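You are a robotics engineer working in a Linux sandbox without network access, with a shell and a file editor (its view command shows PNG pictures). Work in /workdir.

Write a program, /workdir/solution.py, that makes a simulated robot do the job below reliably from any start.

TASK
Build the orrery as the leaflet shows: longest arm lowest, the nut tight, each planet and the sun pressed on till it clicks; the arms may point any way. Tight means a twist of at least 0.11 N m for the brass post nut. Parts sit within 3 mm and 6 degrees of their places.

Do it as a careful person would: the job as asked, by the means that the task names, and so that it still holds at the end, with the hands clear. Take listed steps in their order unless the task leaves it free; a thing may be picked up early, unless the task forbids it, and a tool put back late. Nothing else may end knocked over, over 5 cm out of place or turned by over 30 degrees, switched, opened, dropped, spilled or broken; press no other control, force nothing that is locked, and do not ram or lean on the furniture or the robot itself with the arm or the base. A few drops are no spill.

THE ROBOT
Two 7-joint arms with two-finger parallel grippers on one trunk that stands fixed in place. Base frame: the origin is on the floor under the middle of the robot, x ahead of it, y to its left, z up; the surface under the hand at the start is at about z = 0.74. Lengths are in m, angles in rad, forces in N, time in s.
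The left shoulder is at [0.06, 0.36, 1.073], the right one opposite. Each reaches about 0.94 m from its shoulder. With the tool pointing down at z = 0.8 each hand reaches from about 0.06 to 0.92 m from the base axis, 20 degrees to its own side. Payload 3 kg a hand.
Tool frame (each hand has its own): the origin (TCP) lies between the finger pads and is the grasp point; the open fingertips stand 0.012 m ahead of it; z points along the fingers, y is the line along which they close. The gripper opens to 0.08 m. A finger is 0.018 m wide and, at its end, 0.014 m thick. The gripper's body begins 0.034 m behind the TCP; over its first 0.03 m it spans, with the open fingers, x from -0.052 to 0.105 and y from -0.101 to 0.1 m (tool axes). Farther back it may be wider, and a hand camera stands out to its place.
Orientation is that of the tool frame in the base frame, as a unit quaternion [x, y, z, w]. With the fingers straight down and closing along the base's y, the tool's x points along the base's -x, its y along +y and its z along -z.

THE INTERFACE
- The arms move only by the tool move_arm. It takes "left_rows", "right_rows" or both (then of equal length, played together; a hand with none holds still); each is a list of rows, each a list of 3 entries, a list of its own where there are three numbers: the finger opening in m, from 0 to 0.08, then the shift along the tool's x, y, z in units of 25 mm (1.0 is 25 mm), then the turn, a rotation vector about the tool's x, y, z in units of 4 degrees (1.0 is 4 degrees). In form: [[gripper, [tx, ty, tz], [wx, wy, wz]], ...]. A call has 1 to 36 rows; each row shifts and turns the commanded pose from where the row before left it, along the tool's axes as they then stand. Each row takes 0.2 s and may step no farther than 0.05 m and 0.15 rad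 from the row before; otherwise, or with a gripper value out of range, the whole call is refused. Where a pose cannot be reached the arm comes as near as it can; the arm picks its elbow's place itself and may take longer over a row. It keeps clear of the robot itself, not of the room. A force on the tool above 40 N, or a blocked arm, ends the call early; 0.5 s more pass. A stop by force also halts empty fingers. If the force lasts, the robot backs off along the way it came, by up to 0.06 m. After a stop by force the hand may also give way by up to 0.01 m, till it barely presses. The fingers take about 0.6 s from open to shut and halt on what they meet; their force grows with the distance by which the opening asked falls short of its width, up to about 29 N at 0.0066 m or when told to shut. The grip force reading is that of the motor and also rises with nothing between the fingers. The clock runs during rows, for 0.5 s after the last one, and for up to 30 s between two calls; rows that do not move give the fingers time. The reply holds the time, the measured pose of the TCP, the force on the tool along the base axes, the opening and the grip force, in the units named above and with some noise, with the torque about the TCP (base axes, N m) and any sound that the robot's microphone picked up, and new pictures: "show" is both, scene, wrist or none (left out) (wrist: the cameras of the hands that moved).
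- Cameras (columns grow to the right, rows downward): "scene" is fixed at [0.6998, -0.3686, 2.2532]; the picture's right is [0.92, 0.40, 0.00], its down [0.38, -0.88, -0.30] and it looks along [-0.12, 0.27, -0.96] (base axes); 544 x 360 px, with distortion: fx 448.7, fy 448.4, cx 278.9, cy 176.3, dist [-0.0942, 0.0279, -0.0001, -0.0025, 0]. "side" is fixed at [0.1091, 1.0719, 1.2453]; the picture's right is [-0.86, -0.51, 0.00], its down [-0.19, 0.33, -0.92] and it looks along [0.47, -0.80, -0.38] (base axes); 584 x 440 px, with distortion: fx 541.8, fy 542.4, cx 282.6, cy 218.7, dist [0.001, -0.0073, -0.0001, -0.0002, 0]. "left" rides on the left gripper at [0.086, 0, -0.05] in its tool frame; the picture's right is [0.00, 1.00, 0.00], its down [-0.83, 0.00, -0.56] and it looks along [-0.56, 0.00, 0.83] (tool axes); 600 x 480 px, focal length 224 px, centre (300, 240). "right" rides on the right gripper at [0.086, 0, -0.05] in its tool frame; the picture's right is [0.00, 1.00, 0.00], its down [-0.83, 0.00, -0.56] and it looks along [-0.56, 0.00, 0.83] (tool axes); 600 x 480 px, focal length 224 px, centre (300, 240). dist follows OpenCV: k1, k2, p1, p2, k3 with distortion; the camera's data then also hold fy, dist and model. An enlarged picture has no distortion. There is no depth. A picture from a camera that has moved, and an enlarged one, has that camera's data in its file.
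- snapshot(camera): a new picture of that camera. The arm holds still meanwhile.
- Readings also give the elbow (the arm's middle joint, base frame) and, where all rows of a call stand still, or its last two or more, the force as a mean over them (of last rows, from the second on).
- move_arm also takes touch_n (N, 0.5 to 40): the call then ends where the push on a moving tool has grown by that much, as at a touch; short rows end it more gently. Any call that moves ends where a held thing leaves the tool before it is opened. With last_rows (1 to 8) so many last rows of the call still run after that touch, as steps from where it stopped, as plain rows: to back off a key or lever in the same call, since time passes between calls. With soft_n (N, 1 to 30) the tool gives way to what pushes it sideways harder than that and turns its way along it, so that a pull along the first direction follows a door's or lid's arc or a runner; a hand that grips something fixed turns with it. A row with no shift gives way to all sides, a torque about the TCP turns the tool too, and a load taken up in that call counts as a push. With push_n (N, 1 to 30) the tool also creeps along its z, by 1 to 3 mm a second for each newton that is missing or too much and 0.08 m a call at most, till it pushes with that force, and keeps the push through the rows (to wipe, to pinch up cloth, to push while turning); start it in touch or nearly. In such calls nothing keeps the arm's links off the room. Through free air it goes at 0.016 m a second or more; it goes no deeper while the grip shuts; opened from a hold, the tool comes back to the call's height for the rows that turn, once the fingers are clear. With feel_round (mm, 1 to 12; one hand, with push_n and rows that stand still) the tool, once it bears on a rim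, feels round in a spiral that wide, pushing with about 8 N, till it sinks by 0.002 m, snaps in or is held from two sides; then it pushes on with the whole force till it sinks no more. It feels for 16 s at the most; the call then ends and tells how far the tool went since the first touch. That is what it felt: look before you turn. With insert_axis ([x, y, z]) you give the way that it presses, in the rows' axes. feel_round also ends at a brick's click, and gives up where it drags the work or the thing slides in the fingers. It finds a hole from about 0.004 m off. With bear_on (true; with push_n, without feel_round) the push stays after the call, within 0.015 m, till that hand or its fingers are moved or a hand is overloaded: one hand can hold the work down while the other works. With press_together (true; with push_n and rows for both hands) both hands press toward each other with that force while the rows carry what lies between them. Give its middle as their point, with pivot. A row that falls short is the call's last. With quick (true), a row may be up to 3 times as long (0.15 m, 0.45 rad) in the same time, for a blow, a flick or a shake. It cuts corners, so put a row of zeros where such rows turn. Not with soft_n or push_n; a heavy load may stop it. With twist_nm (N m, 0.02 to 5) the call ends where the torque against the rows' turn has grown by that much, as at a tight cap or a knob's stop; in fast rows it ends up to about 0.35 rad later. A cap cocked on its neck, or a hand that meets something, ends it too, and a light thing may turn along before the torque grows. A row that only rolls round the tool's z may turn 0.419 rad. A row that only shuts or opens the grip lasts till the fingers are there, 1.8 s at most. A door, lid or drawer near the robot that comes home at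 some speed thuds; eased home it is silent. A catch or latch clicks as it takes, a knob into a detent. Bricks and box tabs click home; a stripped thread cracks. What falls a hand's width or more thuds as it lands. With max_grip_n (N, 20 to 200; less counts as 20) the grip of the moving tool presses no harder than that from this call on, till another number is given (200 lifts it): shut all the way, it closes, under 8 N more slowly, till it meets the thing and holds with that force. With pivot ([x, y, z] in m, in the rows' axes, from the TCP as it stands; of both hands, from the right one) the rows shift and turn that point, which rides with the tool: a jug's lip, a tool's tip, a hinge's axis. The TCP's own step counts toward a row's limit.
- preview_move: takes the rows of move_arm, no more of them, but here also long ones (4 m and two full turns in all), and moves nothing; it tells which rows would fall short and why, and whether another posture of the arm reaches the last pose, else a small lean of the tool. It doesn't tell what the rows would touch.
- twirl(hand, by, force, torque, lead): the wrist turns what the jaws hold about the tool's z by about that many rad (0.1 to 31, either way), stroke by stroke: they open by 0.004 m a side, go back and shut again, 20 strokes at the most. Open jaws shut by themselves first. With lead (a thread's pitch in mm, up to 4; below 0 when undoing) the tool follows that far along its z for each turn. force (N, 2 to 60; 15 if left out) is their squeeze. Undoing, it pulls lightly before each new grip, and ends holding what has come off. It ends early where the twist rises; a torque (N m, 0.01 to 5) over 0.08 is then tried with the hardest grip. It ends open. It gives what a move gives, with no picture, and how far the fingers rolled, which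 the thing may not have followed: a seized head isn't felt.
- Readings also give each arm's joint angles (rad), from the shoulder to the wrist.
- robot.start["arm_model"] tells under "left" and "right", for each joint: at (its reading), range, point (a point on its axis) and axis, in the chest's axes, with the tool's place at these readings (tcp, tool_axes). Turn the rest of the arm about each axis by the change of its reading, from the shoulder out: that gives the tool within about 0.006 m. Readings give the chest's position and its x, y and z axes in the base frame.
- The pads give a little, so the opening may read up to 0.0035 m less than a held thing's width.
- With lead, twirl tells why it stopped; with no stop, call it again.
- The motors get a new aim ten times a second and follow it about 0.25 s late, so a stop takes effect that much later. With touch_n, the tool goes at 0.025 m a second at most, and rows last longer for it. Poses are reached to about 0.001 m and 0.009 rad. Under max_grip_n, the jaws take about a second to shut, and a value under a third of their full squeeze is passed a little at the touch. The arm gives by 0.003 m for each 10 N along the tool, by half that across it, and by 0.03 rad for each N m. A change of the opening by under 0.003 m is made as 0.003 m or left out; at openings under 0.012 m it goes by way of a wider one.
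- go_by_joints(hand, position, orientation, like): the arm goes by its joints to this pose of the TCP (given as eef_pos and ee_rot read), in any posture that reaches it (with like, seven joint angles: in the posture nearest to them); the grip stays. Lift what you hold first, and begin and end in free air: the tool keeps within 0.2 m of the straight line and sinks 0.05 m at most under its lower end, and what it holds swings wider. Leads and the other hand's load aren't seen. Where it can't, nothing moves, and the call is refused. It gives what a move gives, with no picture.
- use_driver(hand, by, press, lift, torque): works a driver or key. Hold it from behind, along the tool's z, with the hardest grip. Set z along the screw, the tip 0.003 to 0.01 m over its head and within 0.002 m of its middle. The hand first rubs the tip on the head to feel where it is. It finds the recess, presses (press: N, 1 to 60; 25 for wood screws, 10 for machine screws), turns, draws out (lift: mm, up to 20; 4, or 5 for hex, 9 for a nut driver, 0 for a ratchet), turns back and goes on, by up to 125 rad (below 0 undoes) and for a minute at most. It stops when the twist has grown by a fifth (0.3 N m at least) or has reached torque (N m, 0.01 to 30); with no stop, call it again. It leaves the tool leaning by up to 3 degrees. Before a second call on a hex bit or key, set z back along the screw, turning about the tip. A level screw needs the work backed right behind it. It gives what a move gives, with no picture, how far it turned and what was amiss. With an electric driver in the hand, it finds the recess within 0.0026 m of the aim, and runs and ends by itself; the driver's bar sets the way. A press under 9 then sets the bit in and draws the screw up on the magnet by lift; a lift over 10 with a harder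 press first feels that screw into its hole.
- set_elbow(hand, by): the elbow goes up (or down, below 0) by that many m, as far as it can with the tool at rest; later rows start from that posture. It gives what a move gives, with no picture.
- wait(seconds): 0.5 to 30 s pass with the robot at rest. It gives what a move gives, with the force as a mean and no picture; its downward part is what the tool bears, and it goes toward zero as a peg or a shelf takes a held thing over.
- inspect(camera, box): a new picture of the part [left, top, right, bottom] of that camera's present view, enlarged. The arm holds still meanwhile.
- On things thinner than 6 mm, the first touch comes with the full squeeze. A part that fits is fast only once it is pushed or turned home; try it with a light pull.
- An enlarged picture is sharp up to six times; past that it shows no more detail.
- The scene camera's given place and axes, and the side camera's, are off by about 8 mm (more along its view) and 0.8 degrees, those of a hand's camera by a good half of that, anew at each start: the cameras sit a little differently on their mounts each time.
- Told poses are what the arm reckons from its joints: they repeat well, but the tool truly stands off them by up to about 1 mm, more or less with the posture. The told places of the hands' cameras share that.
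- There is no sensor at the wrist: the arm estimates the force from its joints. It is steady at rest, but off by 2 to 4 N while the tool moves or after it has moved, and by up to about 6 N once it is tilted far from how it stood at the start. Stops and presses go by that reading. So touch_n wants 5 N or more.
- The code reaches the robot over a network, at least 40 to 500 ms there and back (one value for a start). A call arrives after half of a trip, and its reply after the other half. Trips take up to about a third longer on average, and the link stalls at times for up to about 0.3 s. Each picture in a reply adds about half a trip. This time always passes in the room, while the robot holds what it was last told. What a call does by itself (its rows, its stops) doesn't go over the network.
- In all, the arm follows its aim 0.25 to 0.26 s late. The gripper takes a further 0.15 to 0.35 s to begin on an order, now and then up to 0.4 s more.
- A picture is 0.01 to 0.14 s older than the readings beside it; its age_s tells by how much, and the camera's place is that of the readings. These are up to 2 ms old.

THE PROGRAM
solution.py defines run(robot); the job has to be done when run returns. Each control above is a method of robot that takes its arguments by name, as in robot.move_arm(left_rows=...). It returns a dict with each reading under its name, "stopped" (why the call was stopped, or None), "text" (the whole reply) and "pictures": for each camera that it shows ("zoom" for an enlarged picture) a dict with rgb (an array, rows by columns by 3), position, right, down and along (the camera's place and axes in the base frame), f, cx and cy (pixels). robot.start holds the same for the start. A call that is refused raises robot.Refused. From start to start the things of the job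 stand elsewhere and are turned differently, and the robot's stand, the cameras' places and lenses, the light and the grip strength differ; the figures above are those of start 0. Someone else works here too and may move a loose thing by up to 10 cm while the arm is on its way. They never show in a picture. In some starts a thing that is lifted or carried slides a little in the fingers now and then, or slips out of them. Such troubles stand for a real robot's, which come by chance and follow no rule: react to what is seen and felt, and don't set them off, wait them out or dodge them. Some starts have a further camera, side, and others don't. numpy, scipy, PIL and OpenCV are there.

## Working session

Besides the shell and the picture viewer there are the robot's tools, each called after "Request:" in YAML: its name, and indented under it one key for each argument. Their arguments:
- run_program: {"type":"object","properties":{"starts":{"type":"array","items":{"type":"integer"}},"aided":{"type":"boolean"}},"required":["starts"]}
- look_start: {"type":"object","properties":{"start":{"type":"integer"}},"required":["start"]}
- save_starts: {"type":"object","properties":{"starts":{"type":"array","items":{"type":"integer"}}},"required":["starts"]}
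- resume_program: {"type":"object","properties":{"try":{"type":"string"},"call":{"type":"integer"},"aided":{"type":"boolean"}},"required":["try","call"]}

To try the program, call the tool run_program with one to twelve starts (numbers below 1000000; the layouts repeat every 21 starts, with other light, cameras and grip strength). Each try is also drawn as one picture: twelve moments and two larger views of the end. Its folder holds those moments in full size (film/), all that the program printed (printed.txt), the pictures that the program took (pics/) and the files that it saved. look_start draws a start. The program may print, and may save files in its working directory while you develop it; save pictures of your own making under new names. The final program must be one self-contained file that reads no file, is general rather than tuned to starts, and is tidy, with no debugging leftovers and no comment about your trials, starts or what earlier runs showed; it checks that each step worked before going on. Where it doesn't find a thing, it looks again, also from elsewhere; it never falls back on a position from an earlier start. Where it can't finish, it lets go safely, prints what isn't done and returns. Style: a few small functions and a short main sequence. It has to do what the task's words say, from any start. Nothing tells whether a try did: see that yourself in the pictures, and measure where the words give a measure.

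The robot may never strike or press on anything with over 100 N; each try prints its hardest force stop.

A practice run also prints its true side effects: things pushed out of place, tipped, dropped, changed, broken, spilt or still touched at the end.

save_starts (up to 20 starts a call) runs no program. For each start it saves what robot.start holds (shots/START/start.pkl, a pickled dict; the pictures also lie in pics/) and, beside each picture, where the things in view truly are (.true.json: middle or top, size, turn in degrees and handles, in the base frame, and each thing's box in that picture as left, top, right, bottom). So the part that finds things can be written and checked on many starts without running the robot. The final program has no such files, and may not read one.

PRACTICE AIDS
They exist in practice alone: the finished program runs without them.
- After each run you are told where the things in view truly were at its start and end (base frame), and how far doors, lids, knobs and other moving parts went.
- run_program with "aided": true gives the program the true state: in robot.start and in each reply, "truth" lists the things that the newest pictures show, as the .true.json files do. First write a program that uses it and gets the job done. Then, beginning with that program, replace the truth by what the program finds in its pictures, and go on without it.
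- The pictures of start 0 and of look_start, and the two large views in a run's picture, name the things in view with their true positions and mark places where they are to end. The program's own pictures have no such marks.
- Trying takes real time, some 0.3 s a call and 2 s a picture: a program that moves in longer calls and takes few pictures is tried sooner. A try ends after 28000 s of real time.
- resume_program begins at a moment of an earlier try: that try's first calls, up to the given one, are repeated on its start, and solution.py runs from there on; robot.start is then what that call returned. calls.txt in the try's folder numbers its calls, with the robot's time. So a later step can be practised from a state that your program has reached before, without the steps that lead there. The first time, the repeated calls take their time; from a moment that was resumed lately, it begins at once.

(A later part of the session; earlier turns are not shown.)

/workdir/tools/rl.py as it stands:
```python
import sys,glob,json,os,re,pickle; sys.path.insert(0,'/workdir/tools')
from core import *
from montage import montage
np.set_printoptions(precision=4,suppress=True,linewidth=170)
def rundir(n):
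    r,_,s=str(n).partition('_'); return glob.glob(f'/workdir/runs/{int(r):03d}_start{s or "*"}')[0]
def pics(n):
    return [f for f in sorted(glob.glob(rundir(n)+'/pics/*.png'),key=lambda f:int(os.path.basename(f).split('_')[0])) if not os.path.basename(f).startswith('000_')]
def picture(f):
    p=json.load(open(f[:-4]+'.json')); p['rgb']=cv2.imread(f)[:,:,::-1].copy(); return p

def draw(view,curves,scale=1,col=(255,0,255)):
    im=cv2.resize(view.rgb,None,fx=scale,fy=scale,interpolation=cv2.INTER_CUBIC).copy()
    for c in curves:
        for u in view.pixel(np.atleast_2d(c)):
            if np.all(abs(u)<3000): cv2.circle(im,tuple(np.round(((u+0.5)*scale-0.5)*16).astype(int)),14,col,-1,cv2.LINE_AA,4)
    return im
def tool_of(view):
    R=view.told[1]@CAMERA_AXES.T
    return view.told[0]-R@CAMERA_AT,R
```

```bash
cd /workdir && cat src/60_planning.py
```

```text
# ---------------------------------------------------------------- planning

def handle(part):
    """Where the fingers take a part, in its own frame, and how wide it is there."""
    if part.kind == "arm":
        return part.solids[-1].centre, 2 * part.solids[-1].half[0]
    return 0.021 * UP * (part.kind == "nut"), 2 * part.bounds.half[0]


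def handles(part):
    """The handle, then the other places at which a nut or an arm can be taken; each with whether that is end to end."""
    point, width = handle(part)
    others = [(height * UP, width, False) for height in (0.011, 0.03, 0.002) if part.kind == "nut"]
    if part.kind == "arm":
        others = [(point - down * UP, 0.006, False) for down in np.arange(0.018, point[2] - 0.014, 0.014)]
        others.append((part.solids[0].centre, HUB_HEIGHT, True))
    return [(point, width, False), *others]


def pinched(part, poses, opening):
    """How wide the part is in the path of the closing fingers, in each of the tool's poses."""
    beads = part.beads[norm(carried(part.pose, part.beads[:, :3]) - place(poses[0]), axis=1) < 0.05]
    x, y, z, r = np.moveaxis(beads_at(inv(poses) @ part.pose, beads), -1, 0)
    met = (abs(x) < 0.009 + 0.7 * r) & (z < 0.0116 + 0.7 * r) & (abs(y) - r < opening / 2)
    return 2 * ((abs(y) + r) * met).max(-1)


def grips(world, part, point, width, endwise, opening, fine):
    """Tool poses in which the fingers can close on that point of the part without scraping the floor, and their costs."""
    centre, bar, pole = carried(part.pose, point), part.pose[:3, 0], axis(part.pose)
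    yaws, pitches = grid(np.arange(0, 360, 5 if fine else 15), np.arange(-63, 46, 9) if fine else np.arange(-33, 34, 11))
    R = tool(yaws + heading(pole if abs(pole[2]) < 0.7 else bar), pitches)
    if part.kind not in ("planet", "sun"):
        along = (R[..., 1] @ pole)[:, None] * pole
        square = unit(along if endwise else R[..., 1] - along)
        R = (swing(R[..., 1], square) @ R)[angle(R[..., 1], square) < 14.5]
    k, aside = grid(np.arange(len(R)), np.linspace(-0.006, 0.006, 7) if fine else [0])
    R, centres = R[k], centre + aside[:, None] * R[k, :, 0]
    across = np.linspace(width / 2, opening / 2 + 0.016, 4)
    tips = carried(pose(centres, R), np.column_stack(grid([-0.009, 0.009], [*across, *-across], [0.0116])))
    lift = np.maximum((world.floor(tips) + 0.0013 - tips[..., 2]).max(1), 0.0025)
    poses = pose(centres + lift[:, None] * UP, R)
    (x, y, z), (beside, _, ahead) = (pole @ R).T, carried(inv(poses), centre).T
    costs = abs(np.degrees(np.arctan2(-x, -z)) - LEANS[part.kind]) / 20 + 6 * abs(y) + lift / 0.005 + abs(aside) / 0.002
    if part.kind == "arm":
        costs += (90 - abs(90 - angle(R[..., 1], bar))) / 15
    good = np.flatnonzero((abs(beside) < 0.007) & (ahead < 0.0105))
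    good = good[pinched(part, poses[good], opening) < width + 0.002] if len(good) else good
    return poses[good], costs[good] + 300 * norm(point - handle(part)[0])


def way_out(world, part):
    """The shortest slide that takes the part from under the arms on the post, nil as a rule; None if there is none."""
    others = [thing for thing in world.things() if thing is not part]
    arms, rises = [t for t in others if t.kind == "arm" and t.fitted], np.arange(0.008, 0.13, 0.005)[:, None] * UP
    lengths, ways = grid([0.02, 0.04, 0.06, 0.09, 0.13], YAWS)
    for slide in [np.zeros(3), *lengths[:, None] * toward(ways)]:
        if gaps_at(shifted(part.pose, slide + rises), part.beads, arms).min() > 0.002 + 0.004 * slide.any():
            along = shifted(part.pose, np.linspace(0 * slide, slide, 26) + SKIM * UP)
            if not slide.any() or gaps_at(along, part.beads, others).min() > 0.0005:
                return slide
    return None


def picks(world, part, things, fine=False):
    """The ways to pick the part up from among the things, as hand, pose and opening; the best first."""
    found, others, slide = [], [thing for thing in things if thing is not part], way_out(world, part)
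    if slide is None:
        return []
    for grip, (spare, penalty) in product(handles(part)[:None if fine else 1], [(0.016, 0), (0.009, 2)][fine:]):
        opening = grip[1] + spare
        poses, costs = grips(world, part, *grip, opening, fine)
        margin = gaps_at(shifted(poses, 0.005 * UP), gripper(round(1000 * opening)).beads, others, 0.006)
        costs = costs + penalty + (0.006 - margin) / 0.001 + world.jitter(len(costs))
        best = np.argsort(np.where(margin > 0, costs, np.inf))[:min(400, (margin > 0).sum())]
        for rank, hand in enumerate(world.nearest_hands(place(part.pose)) if len(best) else []):
            gaps = hand.check_way(poses[best], HOVER * UP, opening, things + hand.other.parked, 0.0003)[1]
            for start, way in ((SKIM * UP, slide), (SKIM * UP + slide, HOVER * UP)) * int(slide.any()):
                gaps = np.minimum(gaps, hand.check_way(shifted(poses[best], start), way, opening, others, 0.0003)[1])
            found += [(costs[k] + 0.3 * rank, hand, poses[k], opening) for k in best[gaps > 0.0003]]
    return [choice[1:] for choice in sorted(found, key=lambda choice: choice[0])]


def choose_pick(world, part, plans):
    """The best way to pick the part up that lets the first plan work, or else the next; None if there is none."""
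    for fine in (False, True):
        choices = picks(world, part, world.things(), fine)
        for plan in plans:
            tried = set()
            for hand, T, opening in choices:
                grasp = inv(T) @ part.pose
                sort = hand, *np.round(6 * axes(grasp)[:, 0 if part.kind == "arm" else 2]), round(6 * grasp[0, 2])
                if sort not in tried and len(tried) < 24 and plan(world, hand, part, grasp):
                    return hand, T, opening
                tried.add(sort)
    return None


def strokes(world, part, way):
    """The ways in which shut fingers can push the part that way, as hand, first pose and last pose; the best first."""
    others, middle = [thing for thing in world.things() if thing is not part], carried(part.pose, part.solids[0].centre)
    turned, pitches, lows, back = grid(YAWS[::3], [-58, -44, -22, 0, 22, 44], [0.002, 0.011, 0.024], [0.016, 0.024, 0.034])
    R = tool(heading(way) + turned, pitches)
    heights = TABLE_Z + lows + abs(R[:, 2]) @ [0.009, 0, 0.0116]
    middles = pose(middle * [1, 1, 0] + heights[:, None] * UP, R)
    starts = shifted(middles, -(part.solids[0].half[0] + back)[:, None] * unit(way))
    ends = shifted(middles, way - (part.solids[0].half[0] + 0.012) * unit(way))
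    found = []
    for hand in world.hands:
        gaps = np.minimum(hand.check_way(starts, HOVER * UP, 0, world.things() + hand.other.parked, 0.001)[1],
                          hand.check_way(ends, place(starts) - place(ends), 0, others, 0.001)[1])
        good = (gaps > 0.001) & (gaps_at(middles, gripper(0).beads, [part]) < -0.002)
        costs = 100 * lows + abs(pitches) / 40 + angle(R[..., 1], way) % 90 / 45 + 0.002 / np.maximum(gaps, 1e-4)
        found += [(costs[k] + world.jitter(1)[0], hand, starts[k], ends[k]) for k in np.flatnonzero(good)]
    return [stroke[1:] for stroke in sorted(found, key=lambda stroke: stroke[0])]


def plan_nudge(world, part):
    """The stroke that pushes the part to where there are the most ways to pick it up; None if there is none."""
    others, options = [thing for thing in world.things() if thing is not part], []
    fixed = [thing for thing in others if thing.fitted or thing.name not in ORDER]
    for way in toward(YAWS[::2] + 15 * (world.setbacks % 2)):
        path = shifted(part.pose, np.arange(0.005, 0.036, 0.005)[:, None] * way + 0.003 * UP)
        free = np.cumprod((gaps_at(path, part.beads, fixed) > -0.002) & (place(path)[:, 0] > world.corner[0] + 0.03)).sum()
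        for stroke in strokes(world, part, 0.005 * free * way)[:1] if free > 2 else []:
            options.append((len(picks(world, part.at(path[free - 1]), others)) + 3 * world.random.random(), stroke))
    return max(options, key=lambda option: option[0])[1] if options else None


def seatings(world, hand, part, grasp, things):
    """Tool poses that put the part on its seat, with their postures and costs."""
    turns = np.array([0, 5, -5, 10, -10, 18, -18]) if part.kind == "arm" else YAWS
    seats, opening = world.seat(part) @ pose(np.zeros(3), spin(turns)), handle(part)[1] + RELEASE
    goals, joint = seats @ inv(grasp), world.joint(part)
    way = (joint.depth + 0.025) * UP
    q, gaps = hand.check_way(goals, way, opening, things, 0.0015)
    gaps = np.minimum(gaps, hand.check_way(goals, -RETREAT * axis(goals), opening, things, 0.0015)[1])
    if part.kind == "arm":
        bar = part.beads[part.beads[:, 0] > 0.03]
        for rise in np.linspace(0.003 * UP, way, 12):
            gaps = np.minimum(gaps, gaps_at(shifted(seats, rise), bar, things))
    eyes, others = carried(goals, CAMERA_AT) + joint.depth * UP, [thing for thing in things if thing is not joint.base]
    hidden = sum(~in_sight(eyes, world.mouth(part) + aside, others) for aside in 0.008 * toward(YAWS[::4]))
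    costs = 0.01 / np.maximum(gaps, 1e-4) + abs(turns) / 3 * (part.kind == "arm") + 0.5 * hidden + world.jitter(len(gaps))
    return goals[gaps > 0.0015], q[gaps > 0.0015], costs[gaps > 0.0015]


def holds(world, helper, arm, things):
    """Tool poses in which the helper can take the arm by its rod, with their postures and costs; the best first."""
    yaws, pitches, depths = grid(YAWS, [-100, -90, -82, 35, 45], [0.024, 0.032])
    poses = pose(carried(arm.pose, socket_top(arm) - depths[:, None] * UP), swing(UP, axis(arm.pose)) @ tool(yaws, pitches))
    q, gaps = helper.check_way(poses, -RETREAT * axis(poses), ROD_OPENING, things, 0.002)
    others = [thing for thing in things if thing is not arm]
    margin = gaps_at(poses, gripper(round(1000 * ROD_OPENING)).beads, others)
    costs = 0.01 / np.maximum(np.minimum(margin, 3 * gaps), 1e-4) + 0.5 * (pitches > 0) + world.jitter(len(gaps))
    order = [k for k in np.argsort(costs) if gaps[k] > 0.002]
    return list(zip(poses[order], q[order], costs[order]))


def plan_watched(world, hand, part, grasp):
    """The tool's best pose with the part on its seat that the other hand's camera can watch, and no hold; else None."""
    things = [thing for thing in world.things() if thing is not part]
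    goals, q, costs = seatings(world, hand, part, grasp, things)
    for k in np.argsort(costs + abs(q - hand.joints).max(1) / 4)[:6]:
        both = things + hand.body(q[k], handle(part)[1] + RELEASE)
        for _ in hand.other.viewpoints(world.mouth(part), 25, 0.2, both, unlike=carried(goals[k], CAMERA_AT)):
            return goals[k], None
    return None


def plan_steadied(world, hand, part, grasp):
    """The best pair of a planet's seating and the other hand's hold on its arm, both cameras seeing the socket; else None."""
    things, width, plans = [thing for thing in world.things() if thing is not part], handle(part)[1], []
    goals, _, costs = seatings(world, hand, part, grasp, things)
    mouth, eyes = world.mouth(part) + 0.004 * UP, carried(goals, CAMERA_AT) + 0.011 * UP
    for hold, posture, cost in holds(world, hand.other, world.joint(part).base, things)[:30] if len(goals) else []:
        helper, (eye, near) = hand.other.body(posture, ROD_OPENING), carried(hold, [CAMERA_AT - RETREAT * UP, CAMERA_AT])
        helper.append(helper[1].at(hold @ pose(-RETREAT * UP)))
        gaps = hand.check_way(goals, 0.035 * UP, width + RELEASE, helper, 0.005)[1]
        for k in np.flatnonzero(gaps > 0.005):
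            over, apart = shifted(goals[k], 0.011 * UP), abs(90 - angle(eye - mouth, eyes[k] - mouth))
            both = [*things, helper[-1], gripper(round(1000 * width)).at(over), part.at(shifted(world.seat(part), 0.011 * UP))]
            *seen, seen_near = in_sight(np.array([eye, eyes[k], near]), mouth, both, 0.004)
            if apart < 55 and all(seen):
                plans.append((cost + costs[k] + 0.02 / gaps[k] + (apart / 35) ** 2 - 2 * seen_near, goals[k], hold))
        if len(plans) > 20:
            break
    return min(plans, key=lambda plan: plan[0])[1:] if plans else None


def fit_plans(part, attempt):
    """How the part may be put on: a planet with its arm steadied, later also without, the sooner the shorter that is."""
    if part.kind != "planet":
        return [plan_watched]
    return [plan_steadied] + [plan_watched] * (attempt >= (1 if PLANETS[part.name][1] < 0.1 else 4))


def free_spots(world, part):
    """Level places, within both hands' reach if may be, that lie far from all else and from the orrery to be."""
    spots = world.corner + np.column_stack(grid(np.arange(0.07, 0.37, 0.03), np.arange(0.2, 1.15, 0.03), [0]))
    spots[:, 2] = world.floor(spots)
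    level = (world.floor(spots[:, None] + 0.035 * toward(YAWS)) == spots[:, 2:]).all(1)
    things = [t for t in world.things() + world.ghosts() if t is not part and t.kind not in ("room", "tray")]
    things += [Thing("posts", "tray", tray.solids[1:], tray.pose) for tray in world.props[:2]]
    columns = spots[:, None] + np.arange(0.01, 0.17, 0.02)[:, None] * UP
    room = clearance(np.concatenate([columns, 0 * columns[..., :1]], 2), things, 0.12)
    costs = 0.2 / np.maximum(room, 1e-3) + 4 * np.maximum(abs(spots[:, 1]) - 0.2, 0) + world.jitter(len(room))
    return spots[level][np.argsort(costs[level])[:14]]


def plan_rest(world, hand, part, grasp):
    """A tool pose that sets the part down on a free spot, as upright as it can rest; None if there is none."""
    pitches, opening = np.arange(-75, 61, 1.5), handle(part)[1] + RELEASE
    leans, load = pose(np.zeros(3), tool(0 * pitches, pitches)), beads_at(grasp, part.beads)
    part_low, hand_low = ((beads_at(leans, beads) @ [0, 0, 1, -1]).min(1) for beads in (load, gripper(round(1000 * opening)).beads))
    height = np.maximum(0.0005 - part_low, 0.0025 - hand_low)
    ups, resting = axes(leans @ grasp)[:, 2, None], np.array([R[2] for R, _ in rests(part)])
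    tilts = angle(resting, UP)
    off = angle(ups, resting) if part.kind == "arm" else abs(angle(ups, UP) - tilts)
    topples = (off > 4 + tilts / 8) & (part.kind == "arm")
    costs = (off + 0.3 * tilts + 500 * topples).min(1) + 1000 * (height + part_low > 0.005)
    things = [thing for thing in world.things() if thing is not part]
    spots = free_spots(world, part)
    for k in np.argsort(costs)[:24:4]:
        spot, yaws = grid(np.arange(len(spots)), YAWS)
        goals = pose(spots[spot] + height[k] * UP, tool(yaws, pitches[k] + 0 * yaws))
        q, gaps = hand.check_way(goals, HOVER * UP, opening, things + hand.other.parked, 0.0005)
        gaps = np.minimum(gaps, hand.check(shifted(goals, -RETREAT * axis(goals)), opening, things)[1])
        beads = beads_at(goals, load)
        level = np.ptp(world.floor(beads[..., :3]), axis=1) == 0
        clear = clearance(beads + [0, 0, 0.008, 0], things + world.ghosts(), 0.008) > 0.006
        good = np.flatnonzero((gaps > 0.0005) & level & clear)
        if len(good) and costs[k] < 500:
            return goals[good[(spot / 3 + abs(q - hand.joints).max(1))[good].argmin()]], None
    return None
```

```bash
cd /workdir && cat src/70_steps.py src/90_main.py
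```

```text
# ---------------------------------------------------------------- taking and setting down

def pick(world, hand, part, goal, opening):
    """Comes down over the part, takes it, draws it from under the arms if need be, and lifts it."""
    width, slide = pinched(part, goal[None], opening)[0], way_out(world, part)
    hand.other.park()
    hand.grip(opening)
    hand.travel(shifted(goal, HOVER * UP))
    hand.move(goal, touch_n=9)
    if place(hand.pose)[2] < place(goal)[2] + 0.003:
        hand.grip(0)
    if not max(width - 0.007, 0.002) < hand.width < width + 0.004:
        hand.grip(opening)
        hand.move(shifted(goal, HOVER * UP))
        raise Failed(f"the fingers did not get the {part.name}")
    grasp = inv(hand.pose) @ part.pose
    hand.held, hand.grasp, part.clicked = part, shifted(grasp, -place(inv(hand.pose) @ goal) * [0, 1, 0]), False
    on_post = norm(place(part.pose)[:2] - place(world.stand.pose)[:2]) < 0.008
    rise = max(HOVER, on_post * (TABLE_Z + POST_HEIGHT + 0.01 - place(part.pose)[2]))
    for step in [SKIM * UP, slide] * int(slide.any()) + [rise * UP]:
        if hand.move(shifted(hand.aim, step), touch_n=12):
            hand.move(shifted(hand.aim, (place(goal) - place(hand.aim)) * UP), touch_n=9)
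            hand.let_go()
            raise Failed(f"the {part.name} is caught")


def nudge(world, part):
    """Pushes a part on the table a little way into the open, with shut fingers."""
    plan = place(part.pose)[2] < TABLE_Z + 0.04 and plan_nudge(world, part)
    if not plan:
        raise NoWay(f"no hand gets at the {part.name}")
    hand, start, end = plan
    hand.other.park()
    hand.grip(0)
    hand.travel(shifted(start, HOVER * UP))
    if not hand.move(start, touch_n=9):
        hand.move(end, 0.015, touch_n=9)
        hand.move(start, 0.04)
    hand.move(shifted(start, HOVER * UP))
    part.pose = shifted(part.pose, 0.015 * unit(place(end) - place(start)))


def fetch(world, part, plans):
    """Finds the part and picks it up so that one of the plans works; gives the hand."""
    for _ in range(4):
        find(world, part)
        choice = choose_pick(world, part, plans)
        if choice:
            pick(world, choice[0], part, *choice[1:])
            return choice[0]
        nudge(world, part)
    raise NoWay(f"no hand can pick up the {part.name}")


def lay_down(world, hand):
    """Sets the held part down on a free spot."""
    hand.other.park()
    plan = plan_rest(world, hand, hand.held, hand.grasp)
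    if not plan:
        raise NoWay(f"there is no place to set the {hand.held.name} down")
    hand.travel(shifted(plan[0], HOVER * UP))
    hand.move(plan[0], touch_n=9)
    hand.let_go()


def clear_site(world):
    """Moves aside the loose parts that the arms to come would shut in or knock against."""
    for part in (world.parts[name] for name in ORDER):
        ghosts, built = world.ghosts(part), [t for t in world.things() if t.kind == "room" or t.fitted]
        if part.fitted or part.pose is None or not ghosts:
            continue
        gap = gaps_at(shifted(part.pose, np.arange(0, 0.13, 0.005)[:, None] * UP), part.beads, ghosts, 0.12).min()
        if gap < 0.008 or gap < 0.12 and not picks(world, part, built + ghosts):
            with suppress(NoWay):
                lay_down(world, fetch(world, part, [plan_rest]))
                find(world, part)


# ---------------------------------------------------------------- putting together

def show_hole(world, hand):
    """Looks at the held sun from three sides till its hole is seen; if it is not, it lies under a finger."""
    sun = hand.held
    for yaw, pitch in ((0, None), (90, -90), (-90, 0)):
        if pitch is not None:
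            x, y, z, turned = grid([0.2, 0.12], [0.2, 0.1, 0.3], [0.2, 0.25, 0.3], [0, 15, -15])
            poses = pose(np.column_stack([world.corner[0] + x, hand.sign * y, TABLE_Z + z]), tool(hand.sign * yaw + turned, pitch + 0 * z))
            hand.other.park()
            hand.travel_to_one(poses, 0.02)
            hand.other.face(place(sun.pose), 10, 0.17, yaw=90 * hand.sign)
        T = find_hole(sun, (hand if pitch is None else hand.other).look(place(sun.pose), 0.08))
        if T is not None:
            hand.grasp = pose(place(hand.grasp), axes(inv(hand.pose) @ T))
            return
    hand.grasp = pose(place(hand.grasp), spin(90, [1, 0, 0]))


def find_held(part, views, others):
    """The held part's pose: about as it was thought to be, unless one turned in the fingers fits clearly better."""
    if part.kind == "planet":
        return find_peg(part, views, others, 1)[0]
    grip, evidence = handle(part)[0], Evidence(part, views, others)
    turns = spin(np.arange(-180, 180, 6) * (part.kind != "sun"), views[0].tool[:3, 1]) @ axes(part.pose)
    slid, mark = best_fit(part, views, evidence, [part.pose[None], pose(carried(part.pose, grip) - turns @ grip, turns)], grip, others)
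    kept = part.at(locate(Patch(part, grip, spread=(2, 2, 2)), views, others))
    kept, former = polish(Patch(kept, grip), views, evidence, others)
    return slid if mark > former + 0.05 else kept


def watch(world, hand, afresh=False):
    """Measures the held part and what it goes onto with both hands' cameras, afresh or from what they last showed."""
    part, joint, doubt = hand.held, world.joint(hand.held), 1 if afresh else 0.4
    mouth = carried(joint.seat, joint.tip + joint.depth * UP)
    middle = (carried(joint.base.pose, mouth) + carried(part.pose, joint.tip)) / 2
    views = [eye.look(middle, 0.045 + max(2 * handle(part)[1], 0.03)) for eye in (hand, hand.other)]
    part.pose, others, told = views[0].tool @ hand.grasp, world.covers(part, joint.base), views[1].eye
    spread = [2, 2, 2, 2, 2, 0.1] if part.kind in ("planet", "ring") else [2, 2, 0.7, 0.1, 0.1, 0.1]
    base, held = Patch(joint.base, mouth, 0.06, doubt * np.array(spread)), Patch(part, handle(part)[0], spread=[2 * doubt ** 2] * 6)
    if afresh:
        match = register(base, views, others + [part])
        if match < 0.3:
            raise Failed(f"the {joint.base.name} is not where it was")
        part.pose = find_held(part, views, others + [joint.base])
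    else:
        views[1].eye = told + world.skew
        joint.base.pose = locate(base, views, others + [part])
    for slack in (0.001, 0.0005):
        (part.pose, joint.base.pose), match = refine([held, base], views, others + [part, joint.base], slack, 0.001 * doubt ** 2)
    hand.grasp, world.skew = inv(views[0].tool) @ part.pose, views[1].eye - told
    if match < 0.35:
        raise Failed(f"the {part.name} cannot be made out in the fingers")


def offset(world, part):
    """The part's seat, turned as the part is; how far its leading point is from its place, and how far it leans."""
    seat, tip = world.seat(part), world.joint(part).tip
    seat = pose(place(seat), swing(axis(part.pose), axis(seat)) @ axes(part.pose))
    return seat, carried(inv(seat), carried(part.pose, tip)) - tip, angle(axis(part.pose), axis(seat))


def line_up(world, hand, bias=np.zeros(3)):
    """Brings the held part to just over what it goes onto; gives the tool's pose with the part on its seat.

    It comes from above and from one side each time, so that the joints' friction always acts alike."""
    part, depth = hand.held, world.joint(hand.held).depth
    aside = 0.002 * unit(np.cross(place(hand.pose) - hand.linkage.points[0], UP))
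    for k in range(8):
        seat, miss, lean = offset(world, part)
        if norm((miss - bias)[:2]) < 0.0003 + 0.00006 * k and lean < 2 + 0.3 * k and miss[2] < depth + 0.005:
            return shifted(hand.aim, -miss[2] * axis(seat))
        aim = bias + 0.35 * (miss - bias) * [1, 1, 0] * (k > 0 and norm((miss - bias)[:2]) < 0.0012)
        high, low = (seat @ pose(aim + (depth + gap) * UP) @ inv(part.pose) @ hand.aim for gap in (0.011, 0.0022))
        things = [thing for thing in hand.obstacles() if thing is not world.joint(part).base]
        if lean > 25 or hand.check(np.array([high, low]), hand.width, things)[1].min() < 0:
            raise NoWay(f"the {part.name} has turned too far in the fingers")
        hand.move(shifted(high, aside), 0.04)
        hand.move(low, 0.012)
        watch(world, hand, afresh=k == 4)
    raise Failed(f"the {part.name} cannot be lined up")


def lower(world, hand, height):
    """Lowers the held part to that height over its seat and sees that it got there; gives the tool's pose on the seat."""
    part = hand.held
    for bias in np.array([[0.5, 0, 0], [1, 0, 0], [0.3, 0.6, 0], [0.3, -0.6, 0]]) / 1000:
        home = line_up(world, hand, bias * (part.kind == "arm"))
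        over, goal = hand.aim, shifted(home, height * UP)
        hand.move(goal, 0.015, touch_n=9)
        watch(world, hand, afresh=True)
        if abs(offset(world, part)[1][2] - height) < 0.003 and place(hand.pose)[2] < place(goal)[2] + 0.002:
            return home
        hand.move(shifted(over, 0.006 * UP), 0.03)
        watch(world, hand, afresh=True)
    raise Failed(f"the {part.name} does not slide on")


def slide_on(world, hand):
    """Slides an arm down the post, first past the shoulder below the thread, where its hub may catch."""
    home = lower(world, hand, world.joint(hand.held).depth - (POST_HEIGHT - SHOULDER_HEIGHT) - 0.008)
    hand.move(shifted(home, -0.008 * socket_top(hand.held)[0] * UP), touch_n=10)


def set_on(world, hand):
    """Lowers the nut onto the start of the thread, or the ring to just over Saturn's flange."""
    lower(world, hand, 0.008 if hand.held.kind == "nut" else 0.001)


def press_on(world, hand):
    """Presses the sun or a planet on till it clicks, giving way to the side; harder after each setback."""
    part, home = hand.held, line_up(world, hand)
    up, rest, world.told = axis(world.seat(part)), hand.force, ""
    most = min((20 if part.kind == "planet" else 27) + 5 * world.setbacks, 32)
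    for height in np.arange(world.joint(part).depth, -0.02, -0.0015):
        hand.move(shifted(home, height * up), 0.012)
        part.clicked, push = "snap" in world.told, (hand.force - rest) @ up
        if part.clicked:
            return hand.move(home, 0.02)
        if push > most:
            break
        home = shifted(home, 0.0001 * (hand.force - rest - push * up) * (push > 4))
    raise Failed(f"the {part.name} did not click")


def face_rod(world, helper, arm, hold):
    """Brings the helper's open fingers before the arm's rod; gives the pose in which they are round it."""
    within = inv(arm.pose) @ hold
    helper.grip(ROD_OPENING)
    helper.travel(shifted(hold, -RETREAT * axis(hold)))
    measure_arm(world, arm, [helper.look(carried(arm.pose, socket_top(arm) - 0.03 * UP), 0.13)], 12)
    return arm.pose @ within


def steady(world, hand, hold):
    """Lines the planet up, then has the other hand take its arm by the rod, so that it cannot give way."""
    helper = hand.other
    line_up(world, hand)
    for back in (0.02, 0):
        helper.move(shifted(hold, -back * axis(hold)), 0.03)
    helper.grip(0)
    if not 0.002 < helper.width < 0.012:
        raise Failed(f"the fingers did not get the {hand.held.name} arm")
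    watch(world, hand)


def put_on(world, hand, goal, hold):
    """Carries the held part to the orrery and puts it on, while the other hand watches or steadies the arm."""
    part, joint, helper = hand.held, world.joint(hand.held), hand.other
    above = shifted(goal, (joint.depth + 0.022) * UP)
    mouth = world.mouth(part)
    if hold is None:
        helper.park()
        hand.travel(above)
        helper.face(mouth, 25, 0.2, hand.body(hand.linkage.solve(goal[None])[0][0]), unlike=carried(goal, CAMERA_AT))
    else:
        if norm((place(hand.pose) - mouth)[:2]) < 0.25:
            hand.park()
        hold = face_rod(world, helper, joint.base, hold)
        hand.travel(above)
    try:
        watch(world, hand, afresh=True)
        if hold is not None:
            steady(world, hand, hold)
        {"arm": slide_on, "nut": set_on, "ring": set_on}.get(part.kind, press_on)(world, hand)
        hand.let_go()
    except Failed:
        hand.move(shifted(hand.aim, (place(above) - place(hand.aim))[2] * UP), 0.03)
        raise
    finally:
        if hold is not None and norm(place(helper.aim) - place(hold)) < 0.03:
            helper.let_go()


def tighten(world, nut):
    """Takes the nut from straight above and turns it down till it is tight."""
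    point = carried(nut.pose, (NUT_HEIGHT - 0.002) * UP)
    poses, opening = pose(point, tool(YAWS)), handle(nut)[1] + 0.008
    options = [(gap + 0.001 * world.jitter(1)[0] - 0.002 * abs(q[6]), hand, T) for hand in world.hands
               for T, q, gap in zip(poses, *hand.check_way(poses, HOVER * UP, opening, world.things(), 0.001)) if gap > 0.001]
    if not options:
        raise NoWay("no hand gets at the nut")
    _, hand, goal = max(options, key=lambda option: option[0])
    hand.other.park()
    hand.grip(opening)
    hand.travel(shifted(goal, 0.035 * UP))
    (nut.pose,), _ = refine([Patch(nut, NUT_HEIGHT * UP, spread=(2, 2, 0.1, 0.5, 0.5, 0.1))], [hand.look(point, 0.08)], world.covers(nut), 0.003)
    goal = pose(carried(nut.pose, (NUT_HEIGHT - 0.002) * UP), axes(goal))
    hand.move(shifted(goal, 0.02 * UP), 0.04)
    hand.move(goal, 0.015, touch_n=9)
    tight = 0
    for _ in range(6):
        if tight < 2:
            world.told = ""
            hand.call("twirl", hand=hand.side, by=20, force=20, torque=TORQUE, lead=1.5)
            tight += "rose to the torque" in world.told
    hand.aim = hand.pose
    hand.grip(opening)
    hand.move(shifted(hand.aim, HOVER * UP), 0.05)
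    if tight < 2:
        raise Failed("the nut did not come tight")


def height_over_seat(world, part):
    """Looks from two sides how high the part stands over its seat; infinite where it is not there or not in line."""
    joint = world.joint(part)
    views = two_looks(world, carried(world.seat(part), part.bounds.centre), 2 * norm(part.bounds.half) + 0.06, 25, 35)
    others = world.covers(part, joint.base)
    if part.kind in ("planet", "ring"):
        base = Patch(joint.base, place(joint.seat), 0.06, (2, 2, 2, 2, 2, 0.1))
        joint.base.pose = locate(base, views, others + [part.at(world.seat(part))])
        (joint.base.pose,), _ = refine([base], views, others + [part.at(world.seat(part))], 0.0005)
    turns = spin(np.arange(-45, 46, 1.5)) @ spin(2, [0, 1, 0]) if part.kind == "arm" else np.eye(3)[None]
    rises = np.arange(0, joint.depth + 0.002, 0.002)[:, None, None] * UP
    seeds, evidence = world.seat(part) @ pose(rises, turns).reshape(-1, 4, 4), Evidence(part, views)
    count = 1 if part.kind == "planet" else None
    patch = Patch(part.at(seeds[evidence.score(seeds, count).argmax()]), np.zeros(3), spread=(1.5, 1.5, 2, 2, 2, 2))
    patch.thing.pose = locate(patch, views, others + [joint.base])
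    for slack in (0.003 * (part.kind == "arm"), 0):
        (patch.thing.pose,), match = refine([patch], views, others + [joint.base], slack)
    mark = 0.5 * match + 0.7 * evidence.score(patch.thing.pose[None], count)[0] + 0.2 * part.clicked
    if mark < LIKELY:
        return np.inf
    part.pose = patch.thing.pose
    _, miss, lean = offset(world, part)
    return miss[2] if part.clicked or norm(miss[:2]) < 0.004 and lean < (5 if part.kind == "ring" else 10) else np.inf


def seated(world, part):
    """Looks whether a part that was let go at the orrery is in its place; the nut is turned tight first."""
    if part.pose is None or norm(place(part.pose) - place(world.seat(part))) > 0.15 or place(part.pose)[2] < TABLE_Z + 0.03:
        return False
    review(world)
    height = height_over_seat(world, part)
    if height == np.inf and part.clicked:
        world.note(f"the {part.name} has clicked but is not seen in its place")
        review(world)
        height = height_over_seat(world, part)
    if part.kind == "nut" and height < 0.0105:
        tighten(world, part)
        review(world)
        if not 0.002 > height_over_seat(world, part):
            raise Failed("the nut is not down on the post")
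        return True
    return height < (0.0035 if part.kind == "arm" or part.clicked else 0.0022 if part.kind == "ring" else 0.001)


# ---------------------------------------------------------------- the job

def mount(world, hand, plans):
    """Puts the held part on, or sets it down where the next go has a better chance."""
    for _ in range(3):
        if hand.held.kind == "sun":
            show_hole(world, hand)
        plan = next(filter(None, (plan(world, hand, hand.held, hand.grasp) for plan in plans)), None)
        if not plan:
            break
        try:
            return put_on(world, hand, *plan)
        except Failed as trouble:
            if not hand.held:
                raise
            world.note(trouble)
            review(world)
    lay_down(world, hand)


def build(world, part):
    """Goes at a part till it is seen to sit on its seat."""
    world.setbacks = misses = 0
    for attempt in range(14):
        world.setbacks, plans = max(world.setbacks, attempt - 2), fit_plans(part, attempt)
        try:
            hand = next((hand for hand in world.hands if hand.held), None)
            if hand and hand.held is not part:
                lay_down(world, hand)
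            elif hand:
                mount(world, hand, plans)
            elif seated(world, part):
                part.fitted = True
                return
            else:
                if part.kind == "arm":
                    clear_site(world)
                mount(world, fetch(world, part, plans + [plan_rest]), plans)
        except Failed as trouble:
            misses += isinstance(trouble, Missing)
            if misses > 2:
                raise
            world.note(trouble)
    raise Failed(f"the {part.name} would not go on")


def withdraw(world):
    """Sets down what is still held and takes both hands clear."""
    for hand in world.hands:
        with suppress(Failed):
            if hand.held:
                lay_down(world, hand)
        with suppress(Failed):
            hand.park()


def run(robot):
    world = World(robot)
    try:
        take_stock(world)
        for name in ORDER:
            build(world, world.parts[name])
        print("The orrery is built.")
    except Failed as trouble:
        print(f"Stopped: {trouble}. Not done: {', '.join(name for name in ORDER if not world.parts[name].fitted)}.")
    withdraw(world)
```

```bash
cd /workdir && cat exp/full.py tools/held.py tools/wt.py tools/rp.py tools/mk.py tools/build.sh
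```

```text
def save_state(w):
    return dict(parts={n:(p.pose,p.fitted) for n,p in w.parts.items()},props=[p.pose for p in w.props],corner=w.corner,mount={h.side:h.mount for h in w.hands},cast={h.side:h.cast for h in w.hands})
def load_state(w,d):
    for n,(T,f) in d['parts'].items(): w.parts[n].pose=None if T is None else np.array(T); w.parts[n].fitted=f
    for p,T in zip(w.props,d['props']): p.pose=None if T is None else np.array(T)
    w.corner=np.array(d['corner']); w.room=make_room(*w.corner[:2]); w.unseen=[]
    for h in w.hands: h.mount,h.cast=np.array(d['mount'][h.side]),np.array(d['cast'][h.side])
STATE=None; STEPS=ORDER; BASE=0; EACH=330
LAST={}
def spy(name,tell):
    f=globals()[name]
    def g(*a,**k):
        r=f(*a,**k); tell(r,*a,**k); return r
    globals()[name]=g
def mm(v,n=1): return np.round(1000*np.asarray(v),n)
def tell_watch(r,w,h,afresh=False):
    _,m,l=offset(w,h.held); print('miss' if not afresh else 'miss*',mm(m-w.joint(h.held).depth*UP,2),round(l,1),'w%.2f'%LAST['match'],mm(w.skew) if afresh else '')
def tell_seat(r,w,p):
    _,m,l=offset(w,p); print('seated','%.4f'%r,mm(m),round(l,1),'w%.2f'%LAST['match'])
spy('refine',lambda r,*a,**k:LAST.update(match=r[1])); spy('search',lambda r,*a,**k:LAST.update(mark=r[1]))
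spy('register',lambda r,*a:print('base %.2f'%r)); spy('watch',tell_watch); spy('height_over_seat',tell_seat)
spy('find_held',lambda r,p,*a:print('held',round(angle(axis(r),axis(p.pose)),1),mm(place(r)-place(p.pose))))
spy('look_closely',lambda r,w,p:print('close',p.name,r,'%.2f'%LAST['mark'],np.round(place(p.pose),3),round(angle(axis(p.pose),UP))))
spy('review',lambda r,w:print('dial',np.round(place(w.stand.pose)[:2],4),[round(heading(p.pose[:3,0])) for p in w.parts.values() if p.kind=='arm' and p.fitted]))
spy('find_hole',lambda r,*a:print('hole',r is not None)); spy('lay_down',lambda r,*a:print('LAID'))
spy('nudge',lambda r,w,p:print('NUDGED',p.name))
_put_on=put_on
def put_on(w,h,goal,hold):
    if h.held.kind=='planet' and hold is None: print('SOLO')
    return _put_on(w,h,goal,hold)
#CONFIG
def go(robot):
    w=World(robot); robot.n=BASE; states={}; looks={}
    look=Hand.look
    def keep(h,point,span):
        v=look(h,point,span); looks[robot.pic]=dict(side=h.side,own=(h.joints,h.width),other=(h.other.joints,h.other.width),depth=v.f/v.scale,point=point,state=save_state(w),held=[(k.side,k.held.name,k.grasp) for k in w.hands if k.held]); return v
    Hand.look=keep
    try:
        if STATE: load_state(w,STATE)
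        else: take_stock(w); print('STOCK missing',[n for n,p in w.parts.items() if p.pose is None])
        for name in STEPS:
            if w.parts[name].fitted: continue
            states[robot.n]=save_state(w); print('STEP',name,'at call',robot.n); robot.limit=robot.n+EACH+150*(name==ORDER[0])
            build(w,w.parts[name])
        states[robot.n]=save_state(w); print('DONE at call',robot.n); robot.limit=1e9; withdraw(w)
    finally:
        import resource; print('RSS',resource.getrusage(0).ru_maxrss//1024,'CPU',round(_time.process_time()))
        pickle.dump(dict(states=states,looks=looks,start={k:v for k,v in robot.start.items() if k!='pictures'},truth=robot.truth),open('log.pkl','wb'))
"""afresh watches of a run: lists (run,pic,name)"""
from wt import *
import os,re,glob,io,contextlib
def afresh(run):
    out=[]
    for d in sorted(glob.glob(f'/workdir/runs/{run:03d}_start*')):
        if not os.path.exists(d+'/log.pkl'): continue
        last=[]
        for l in open(d+'/printed.txt'):
            m=re.match(r'#\d+ pic(\d+)',l)
            if m: last.append(int(m[1]))
            if l.startswith('STEP'): step=l[5:].split(' at ')[0]
            if l.startswith('base '): out.append([f"{run}_{d.split('start')[1]}",last[-2],step,None])
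            if l.startswith('watch ') and out and out[-1][3] is None: out[-1][3]=float(l.split()[1])
    return out
"""replays watch on saved picture pairs: wt(run,[k...]) """
from rp import *
import core,time
def wt(run,ks,firsts=(),name=None,px=330,span=0.07):
    R=Replay(run); ims=[]; g=None; sk=np.zeros(3); b=None
    for k in ks:
        w=R.world(k); hand=[h for h in w.hands if h.held][0]; part=hand.held; joint=w.joint(part)
        views=[R.view(w,k),R.view(w,k+1)]; R.pose(w,k); hand.pose=hand.aim=views[0].tool
        if g is not None and g[0]==part.name: hand.grasp=g[1]; joint.base.pose=joint.base.pose if k in firsts else b
        g0=hand.grasp; part.pose=hand.pose@hand.grasp
        hand.look=lambda *a:views[0]; hand.other.look=lambda *a:views[1]; e0=views[1].eye.copy(); t=time.time()
        print(k,part.name,end=' ')
        w.skew=sk
        try: watch(w,hand,k in firsts)
        except Failed as e: print('FAIL',e)
        _,miss,lean=offset(w,part); g=part.name,hand.grasp; sk=w.skew; b=joint.base.pose
        print('    miss',np.round(1000*(miss-joint.depth*UP),2),round(lean,1),'eye',np.round(1000*(views[1].eye-e0),1),'grasp',np.round(1000*(place(hand.grasp)-place(g0)),1),round(angle(axis(hand.grasp),axis(g0)),1),f'{time.time()-t:.1f}s')
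        ims+= [crop(v,part,px,about=joint.tip,span=span,things=[joint.base]) for v in views]
    return ims
"""replay: R=Replay('39_1'); w=R.world(pic); v=R.view(w,pic)"""
from sv import *
class Replay:
    def __init__(s,run):
        s.run=run; s.d=pickle.load(open(rundir(run)+'/log.pkl','rb')); s.files=[f for f in pics(run) if f.endswith('zoom.png')]; s.truth=s.d['truth']; s.files=s.files[-max(s.d['looks']):]
    def world(s,k):
        w=World(Stub(s.d['start'])); e=s.d['looks'][k]; d=e['state']
        for n,(T,f) in d['parts'].items(): w.parts[n].pose=None if T is None else np.array(T); w.parts[n].fitted=f
        for p,T in zip(w.props,d['props']): p.pose=T
        w.corner=np.array(d['corner']); w.room=make_room(*w.corner[:2]); w.unseen=[]; w.truth=s.truth
        for h in w.hands: h.mount,h.cast=np.array(d['mount'][h.side]),np.array(d['cast'][h.side])
        for side,name,grasp in e['held']:
            h=getattr(w,side); h.held,h.grasp=w.parts[name],grasp
        s.pose(w,k); return w
    def pose(s,w,k):
        e=s.d['looks'][k]; h=getattr(w,e['side']); (h.joints,h.width),(h.other.joints,h.other.width)=e['own'],e['other']
        for g in w.hands: g.pose=g.aim=g.linkage.forward(g.joints[None])[2][0]
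        return h
    def view(s,w,k):
        h=s.pose(w,k); v=View(picture(s.files[k-1]),h,s.d['looks'][k]['point']); h.pose=h.aim=v.tool; return v
def show(ims,cols,scale=1,labels=None): montage(ims,cols,'/workdir/view/a.png',scale,labels=labels)
"""mk.py [RUN_START CALL] [python lines...]: builds solution.py with exp/full.py, resuming from a saved state."""
import sys,os,pickle,glob,numpy as np
a=sys.argv[1:]; cfg=''
def plain(x):
    if isinstance(x,dict): return {k:plain(v) for k,v in x.items()}
    if isinstance(x,(list,tuple)): return [plain(v) for v in x]
    return x.tolist() if isinstance(x,(np.ndarray,np.generic)) else x
if a and a[0][0].isdigit():
    r,_,s=a[0].partition('_'); d=pickle.load(open(glob.glob(f'/workdir/runs/{int(r):03d}_start{s or "*"}')[0]+'/log.pkl','rb'))
    cfg=f"STATE={plain(d['states'][int(a[1])])!r}; BASE={a[1]}\n"; a=a[2:]
open('/workdir/exp/cur.py','w').write(open('/workdir/exp/full.py').read().replace('#CONFIG',cfg+'\n'.join(a)))
os.system('/workdir/tools/build.sh cur')
#!/bin/bash
# build.sh [experiment]  -> solution.py
cd /workdir
if [ -z "$1" ]; then cat src/*.py > solution.py; else cat src/*.py tools/dev.py exp/$1.py > solution.py; fi
cat src/*.py > tools/core.py
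python3 -m py_compile solution.py
```

View /workdir/view/a.png

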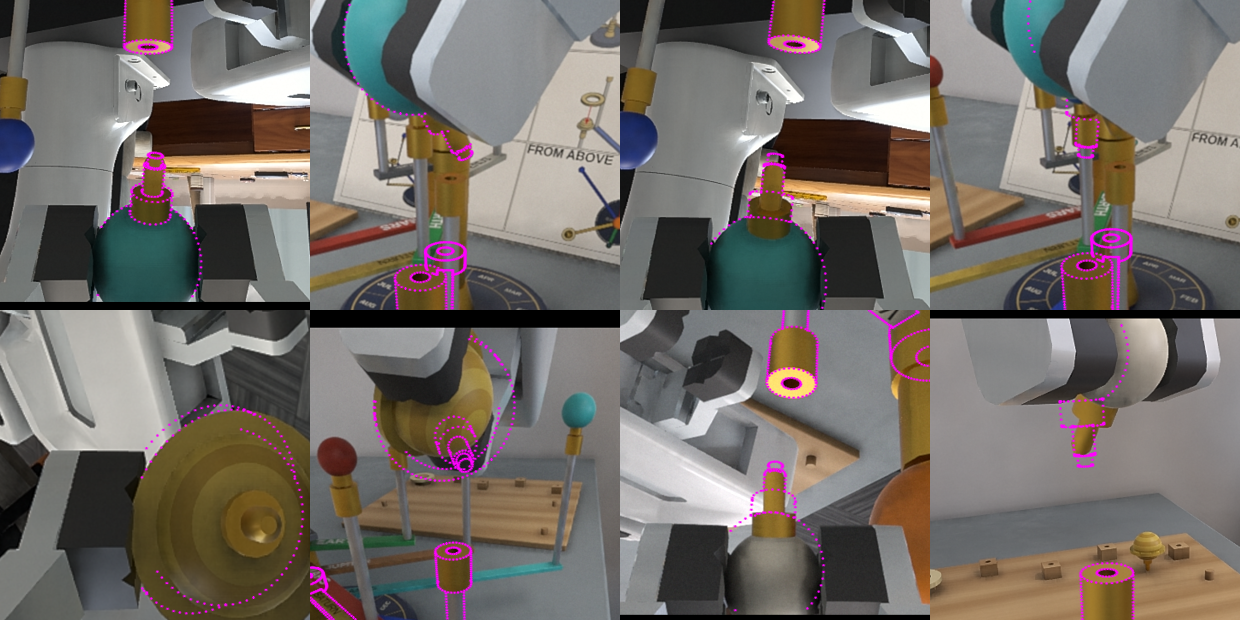

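```bash
cd /workdir && cat tools/sv.py | head -60; cat tools/dev.py; cat tools/py.sh tools/sub.py
```

```text
from rl import *
class Stub:
    def __init__(s,start): s.start=start
def load(n,run=38,name='survey.pkl'):
    d=pickle.load(open(rundir(f'{run}_{n}')+'/'+name,'rb')); w=World(Stub(d['start'])); V=[]
    for h in w.hands: h.mount,h.cast=d['mount'][h.side],d['cast'][h.side]
    for e in d['views']:
        h=w.left if e['side']=='left' else w.right
        (h.joints,h.width),(h.other.joints,h.other.width)=e['own'],e['other']; V.append(View(e['picture'],h,e['point'])); V[-1].tag=e['tag']; V[-1].point=e['point']
    w.corner=d['corner']; w.room=make_room(*w.corner[:2]); w.truth=d['truth']; w.V=V; w.d=d
    w.S=[v for v in V[2:] if v.tag=='stock' and abs(v.point[2]-TABLE_Z)<1e-6]
    return w
def ortho(w,views=None,z=0.745,res=0.002):
    X,Y=np.meshgrid(w.corner[0]+np.arange(.66,-.06,-res),w.corner[1]+np.arange(1.5,-0.04,-res),indexing='ij'); P=np.dstack([X,Y,X*0+z])
    out=np.zeros(X.shape+(3,),np.uint8); best=np.full(X.shape,9.)
    for v in views or w.S:
        u=v.pixel(P); d=np.where(v.inside(u),norm(P-v.eye,axis=-1),9); m=d<best; out[m]=sample(v.rgb,u)[m]; best=np.minimum(best,d)
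    out[int(.66/res),::5]=out[::5,int(1.5/res)]=(255,0,255)
    return out
def overlay(view,things,scale=1):
    return draw(view,[carried(t.pose,c)[wt>0] for t in things for c,wt in Patch(t,np.zeros(3)).outline(view,[])],scale)
def crop(view,thing,px=260,about=None,span=None,things=()):
    p=carried(thing.pose,thing.bounds.centre if about is None else about); u=view.pixel(p); half=max(24,(span/2 if span else 1.2*norm(thing.bounds.half))*view.f/((p-view.eye)@view.axes[:,2])); k=px/2/half
    M=np.array([[k,0,px/2-k*u[0]],[0,k,px/2-k*u[1]]]); im=cv2.warpAffine(view.rgb,M,(px,px),flags=cv2.INTER_CUBIC)
    for t in (thing,*things):
      for c,wt in Patch(t,np.zeros(3)).outline(view,[]):
        for q in view.pixel(carried(t.pose,c))[wt>0]: cv2.circle(im,tuple(np.round((q*k+M[:,2])*16).astype(int)),10,(255,0,255),-1,cv2.LINE_AA,4)
    return im
def error(w,part):
    """Distance between the truth's middle and that of the found pose, and the tilts."""
    key=part.name.split()[0]+(' arm' if part.kind=='arm' else ' ball' if part.kind=='planet' else '')
    t=[t for n,t in w.truth.items() if n.endswith(key)]
    if not t: return None
    return 1000*norm(carried(part.pose,part.bounds.centre)-t[0]['centre']), angle(axis(part.pose),UP)-t[0]['tilt']


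# ================= development harness (not part of the final program)
import pickle, time as _time
np.set_printoptions(precision=4, suppress=True, linewidth=170)
class Budget(BaseException): pass
class Spy:
    def __init__(s, robot):
        s._r = robot; s.n = 0; s.limit = 1e9; s.pic = 0; s.start = robot.start; s.Refused = robot.Refused; s.truth = {t['name']: t for t in robot.start.get('truth') or []}; s.t = robot.start['t']; s.cpu = _time.process_time()
    def __getattr__(s, name):
        f = getattr(s._r, name)
        def call(**kw):
            cpu = _time.process_time() - s.cpu; cpu = f'cpu{cpu:.0f}' if cpu > 2 else ''
            s.n += 1
            if s.n > s.limit: raise Budget()
            try: r = f(**kw)
            except s.Refused as e: print(f'#{s.n} REFUSED', name, e); raise
            finally: s.cpu = _time.process_time()
            s.t = r.get('t', s.t); s.last = r
            for t in r.get('truth') or []: s.truth[t['name']] = t
            extra = [l for l in r['text'].split('\n') if not l.startswith(('t:', 'left_', 'right_', 'chest', 'left joints', 'right joints', 'truth', 'stops so far')) and 'times; it has' not in l and l.strip()]
            opts = {k: v for k, v in kw.items() if k not in ('hand', 'position', 'orientation', 'like', 'left_rows', 'right_rows')}
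            if name in ('inspect', 'snapshot'):
                s.pic += 1; print(f'#{s.n} pic{s.pic}', kw['camera'], cpu, extra or '')
            elif 'left_eef_pos' in r:
                h = kw.get('hand') or ('left' if 'left_rows' in kw else 'right'); R = Rotation.from_quat(r[h + '_ee_rot']).as_matrix()
                yp = f"y{heading(np.cross(R[:, 1], UP)):.0f} p{np.degrees(np.arctan2(-R[2, 0], -R[2, 2])):.0f}"
                print(f'#{s.n} t={s.t:.0f}', h[0].upper(), name[:4], opts or '', r[h + '_eef_pos'], yp, 'F', np.round(r[h + '_contact_force']).astype(int).tolist(), 'w', r[h + '_gripper_width'], cpu, extra or '')
            else: print(f'#{s.n}', name, opts, extra)
            return r
        return call
    def true(s, name):
        return next(t for n, t in s.truth.items() if name in n)
def quiet(): print(' ' * 2100)
def run(robot):
    try: go(Spy(robot))
    except (Failed, robot.Refused, Budget) as e: print('FAILED', repr(e))
    except Exception:
        import traceback; print('CRASH', traceback.format_exc()[-900:])
    finally: quiet()
#!/bin/bash
# py.sh : run python from stdin with the tools importable
export OMP_NUM_THREADS=1; cd /workdir/tools; python3 - "$@"
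def sub(path,old,new):
    path='/workdir/src/'+[f for f in __import__('os').listdir('/workdir/src') if f.startswith(str(path))][0]
    s=open(path).read(); assert s.count(old)==1,(path,old,s.count(old)); open(path,'w').write(s.replace(old,new))
def between(path,first,after,new):
    path='/workdir/src/'+[f for f in __import__('os').listdir('/workdir/src') if f.startswith(str(path))][0]
    s=open(path).read(); assert s.count(first)==1,(first,s.count(first)); a=s.index(first); b=s.index(after,a+1) if after else len(s); open(path,'w').write(s[:a]+new+s[b:])
```

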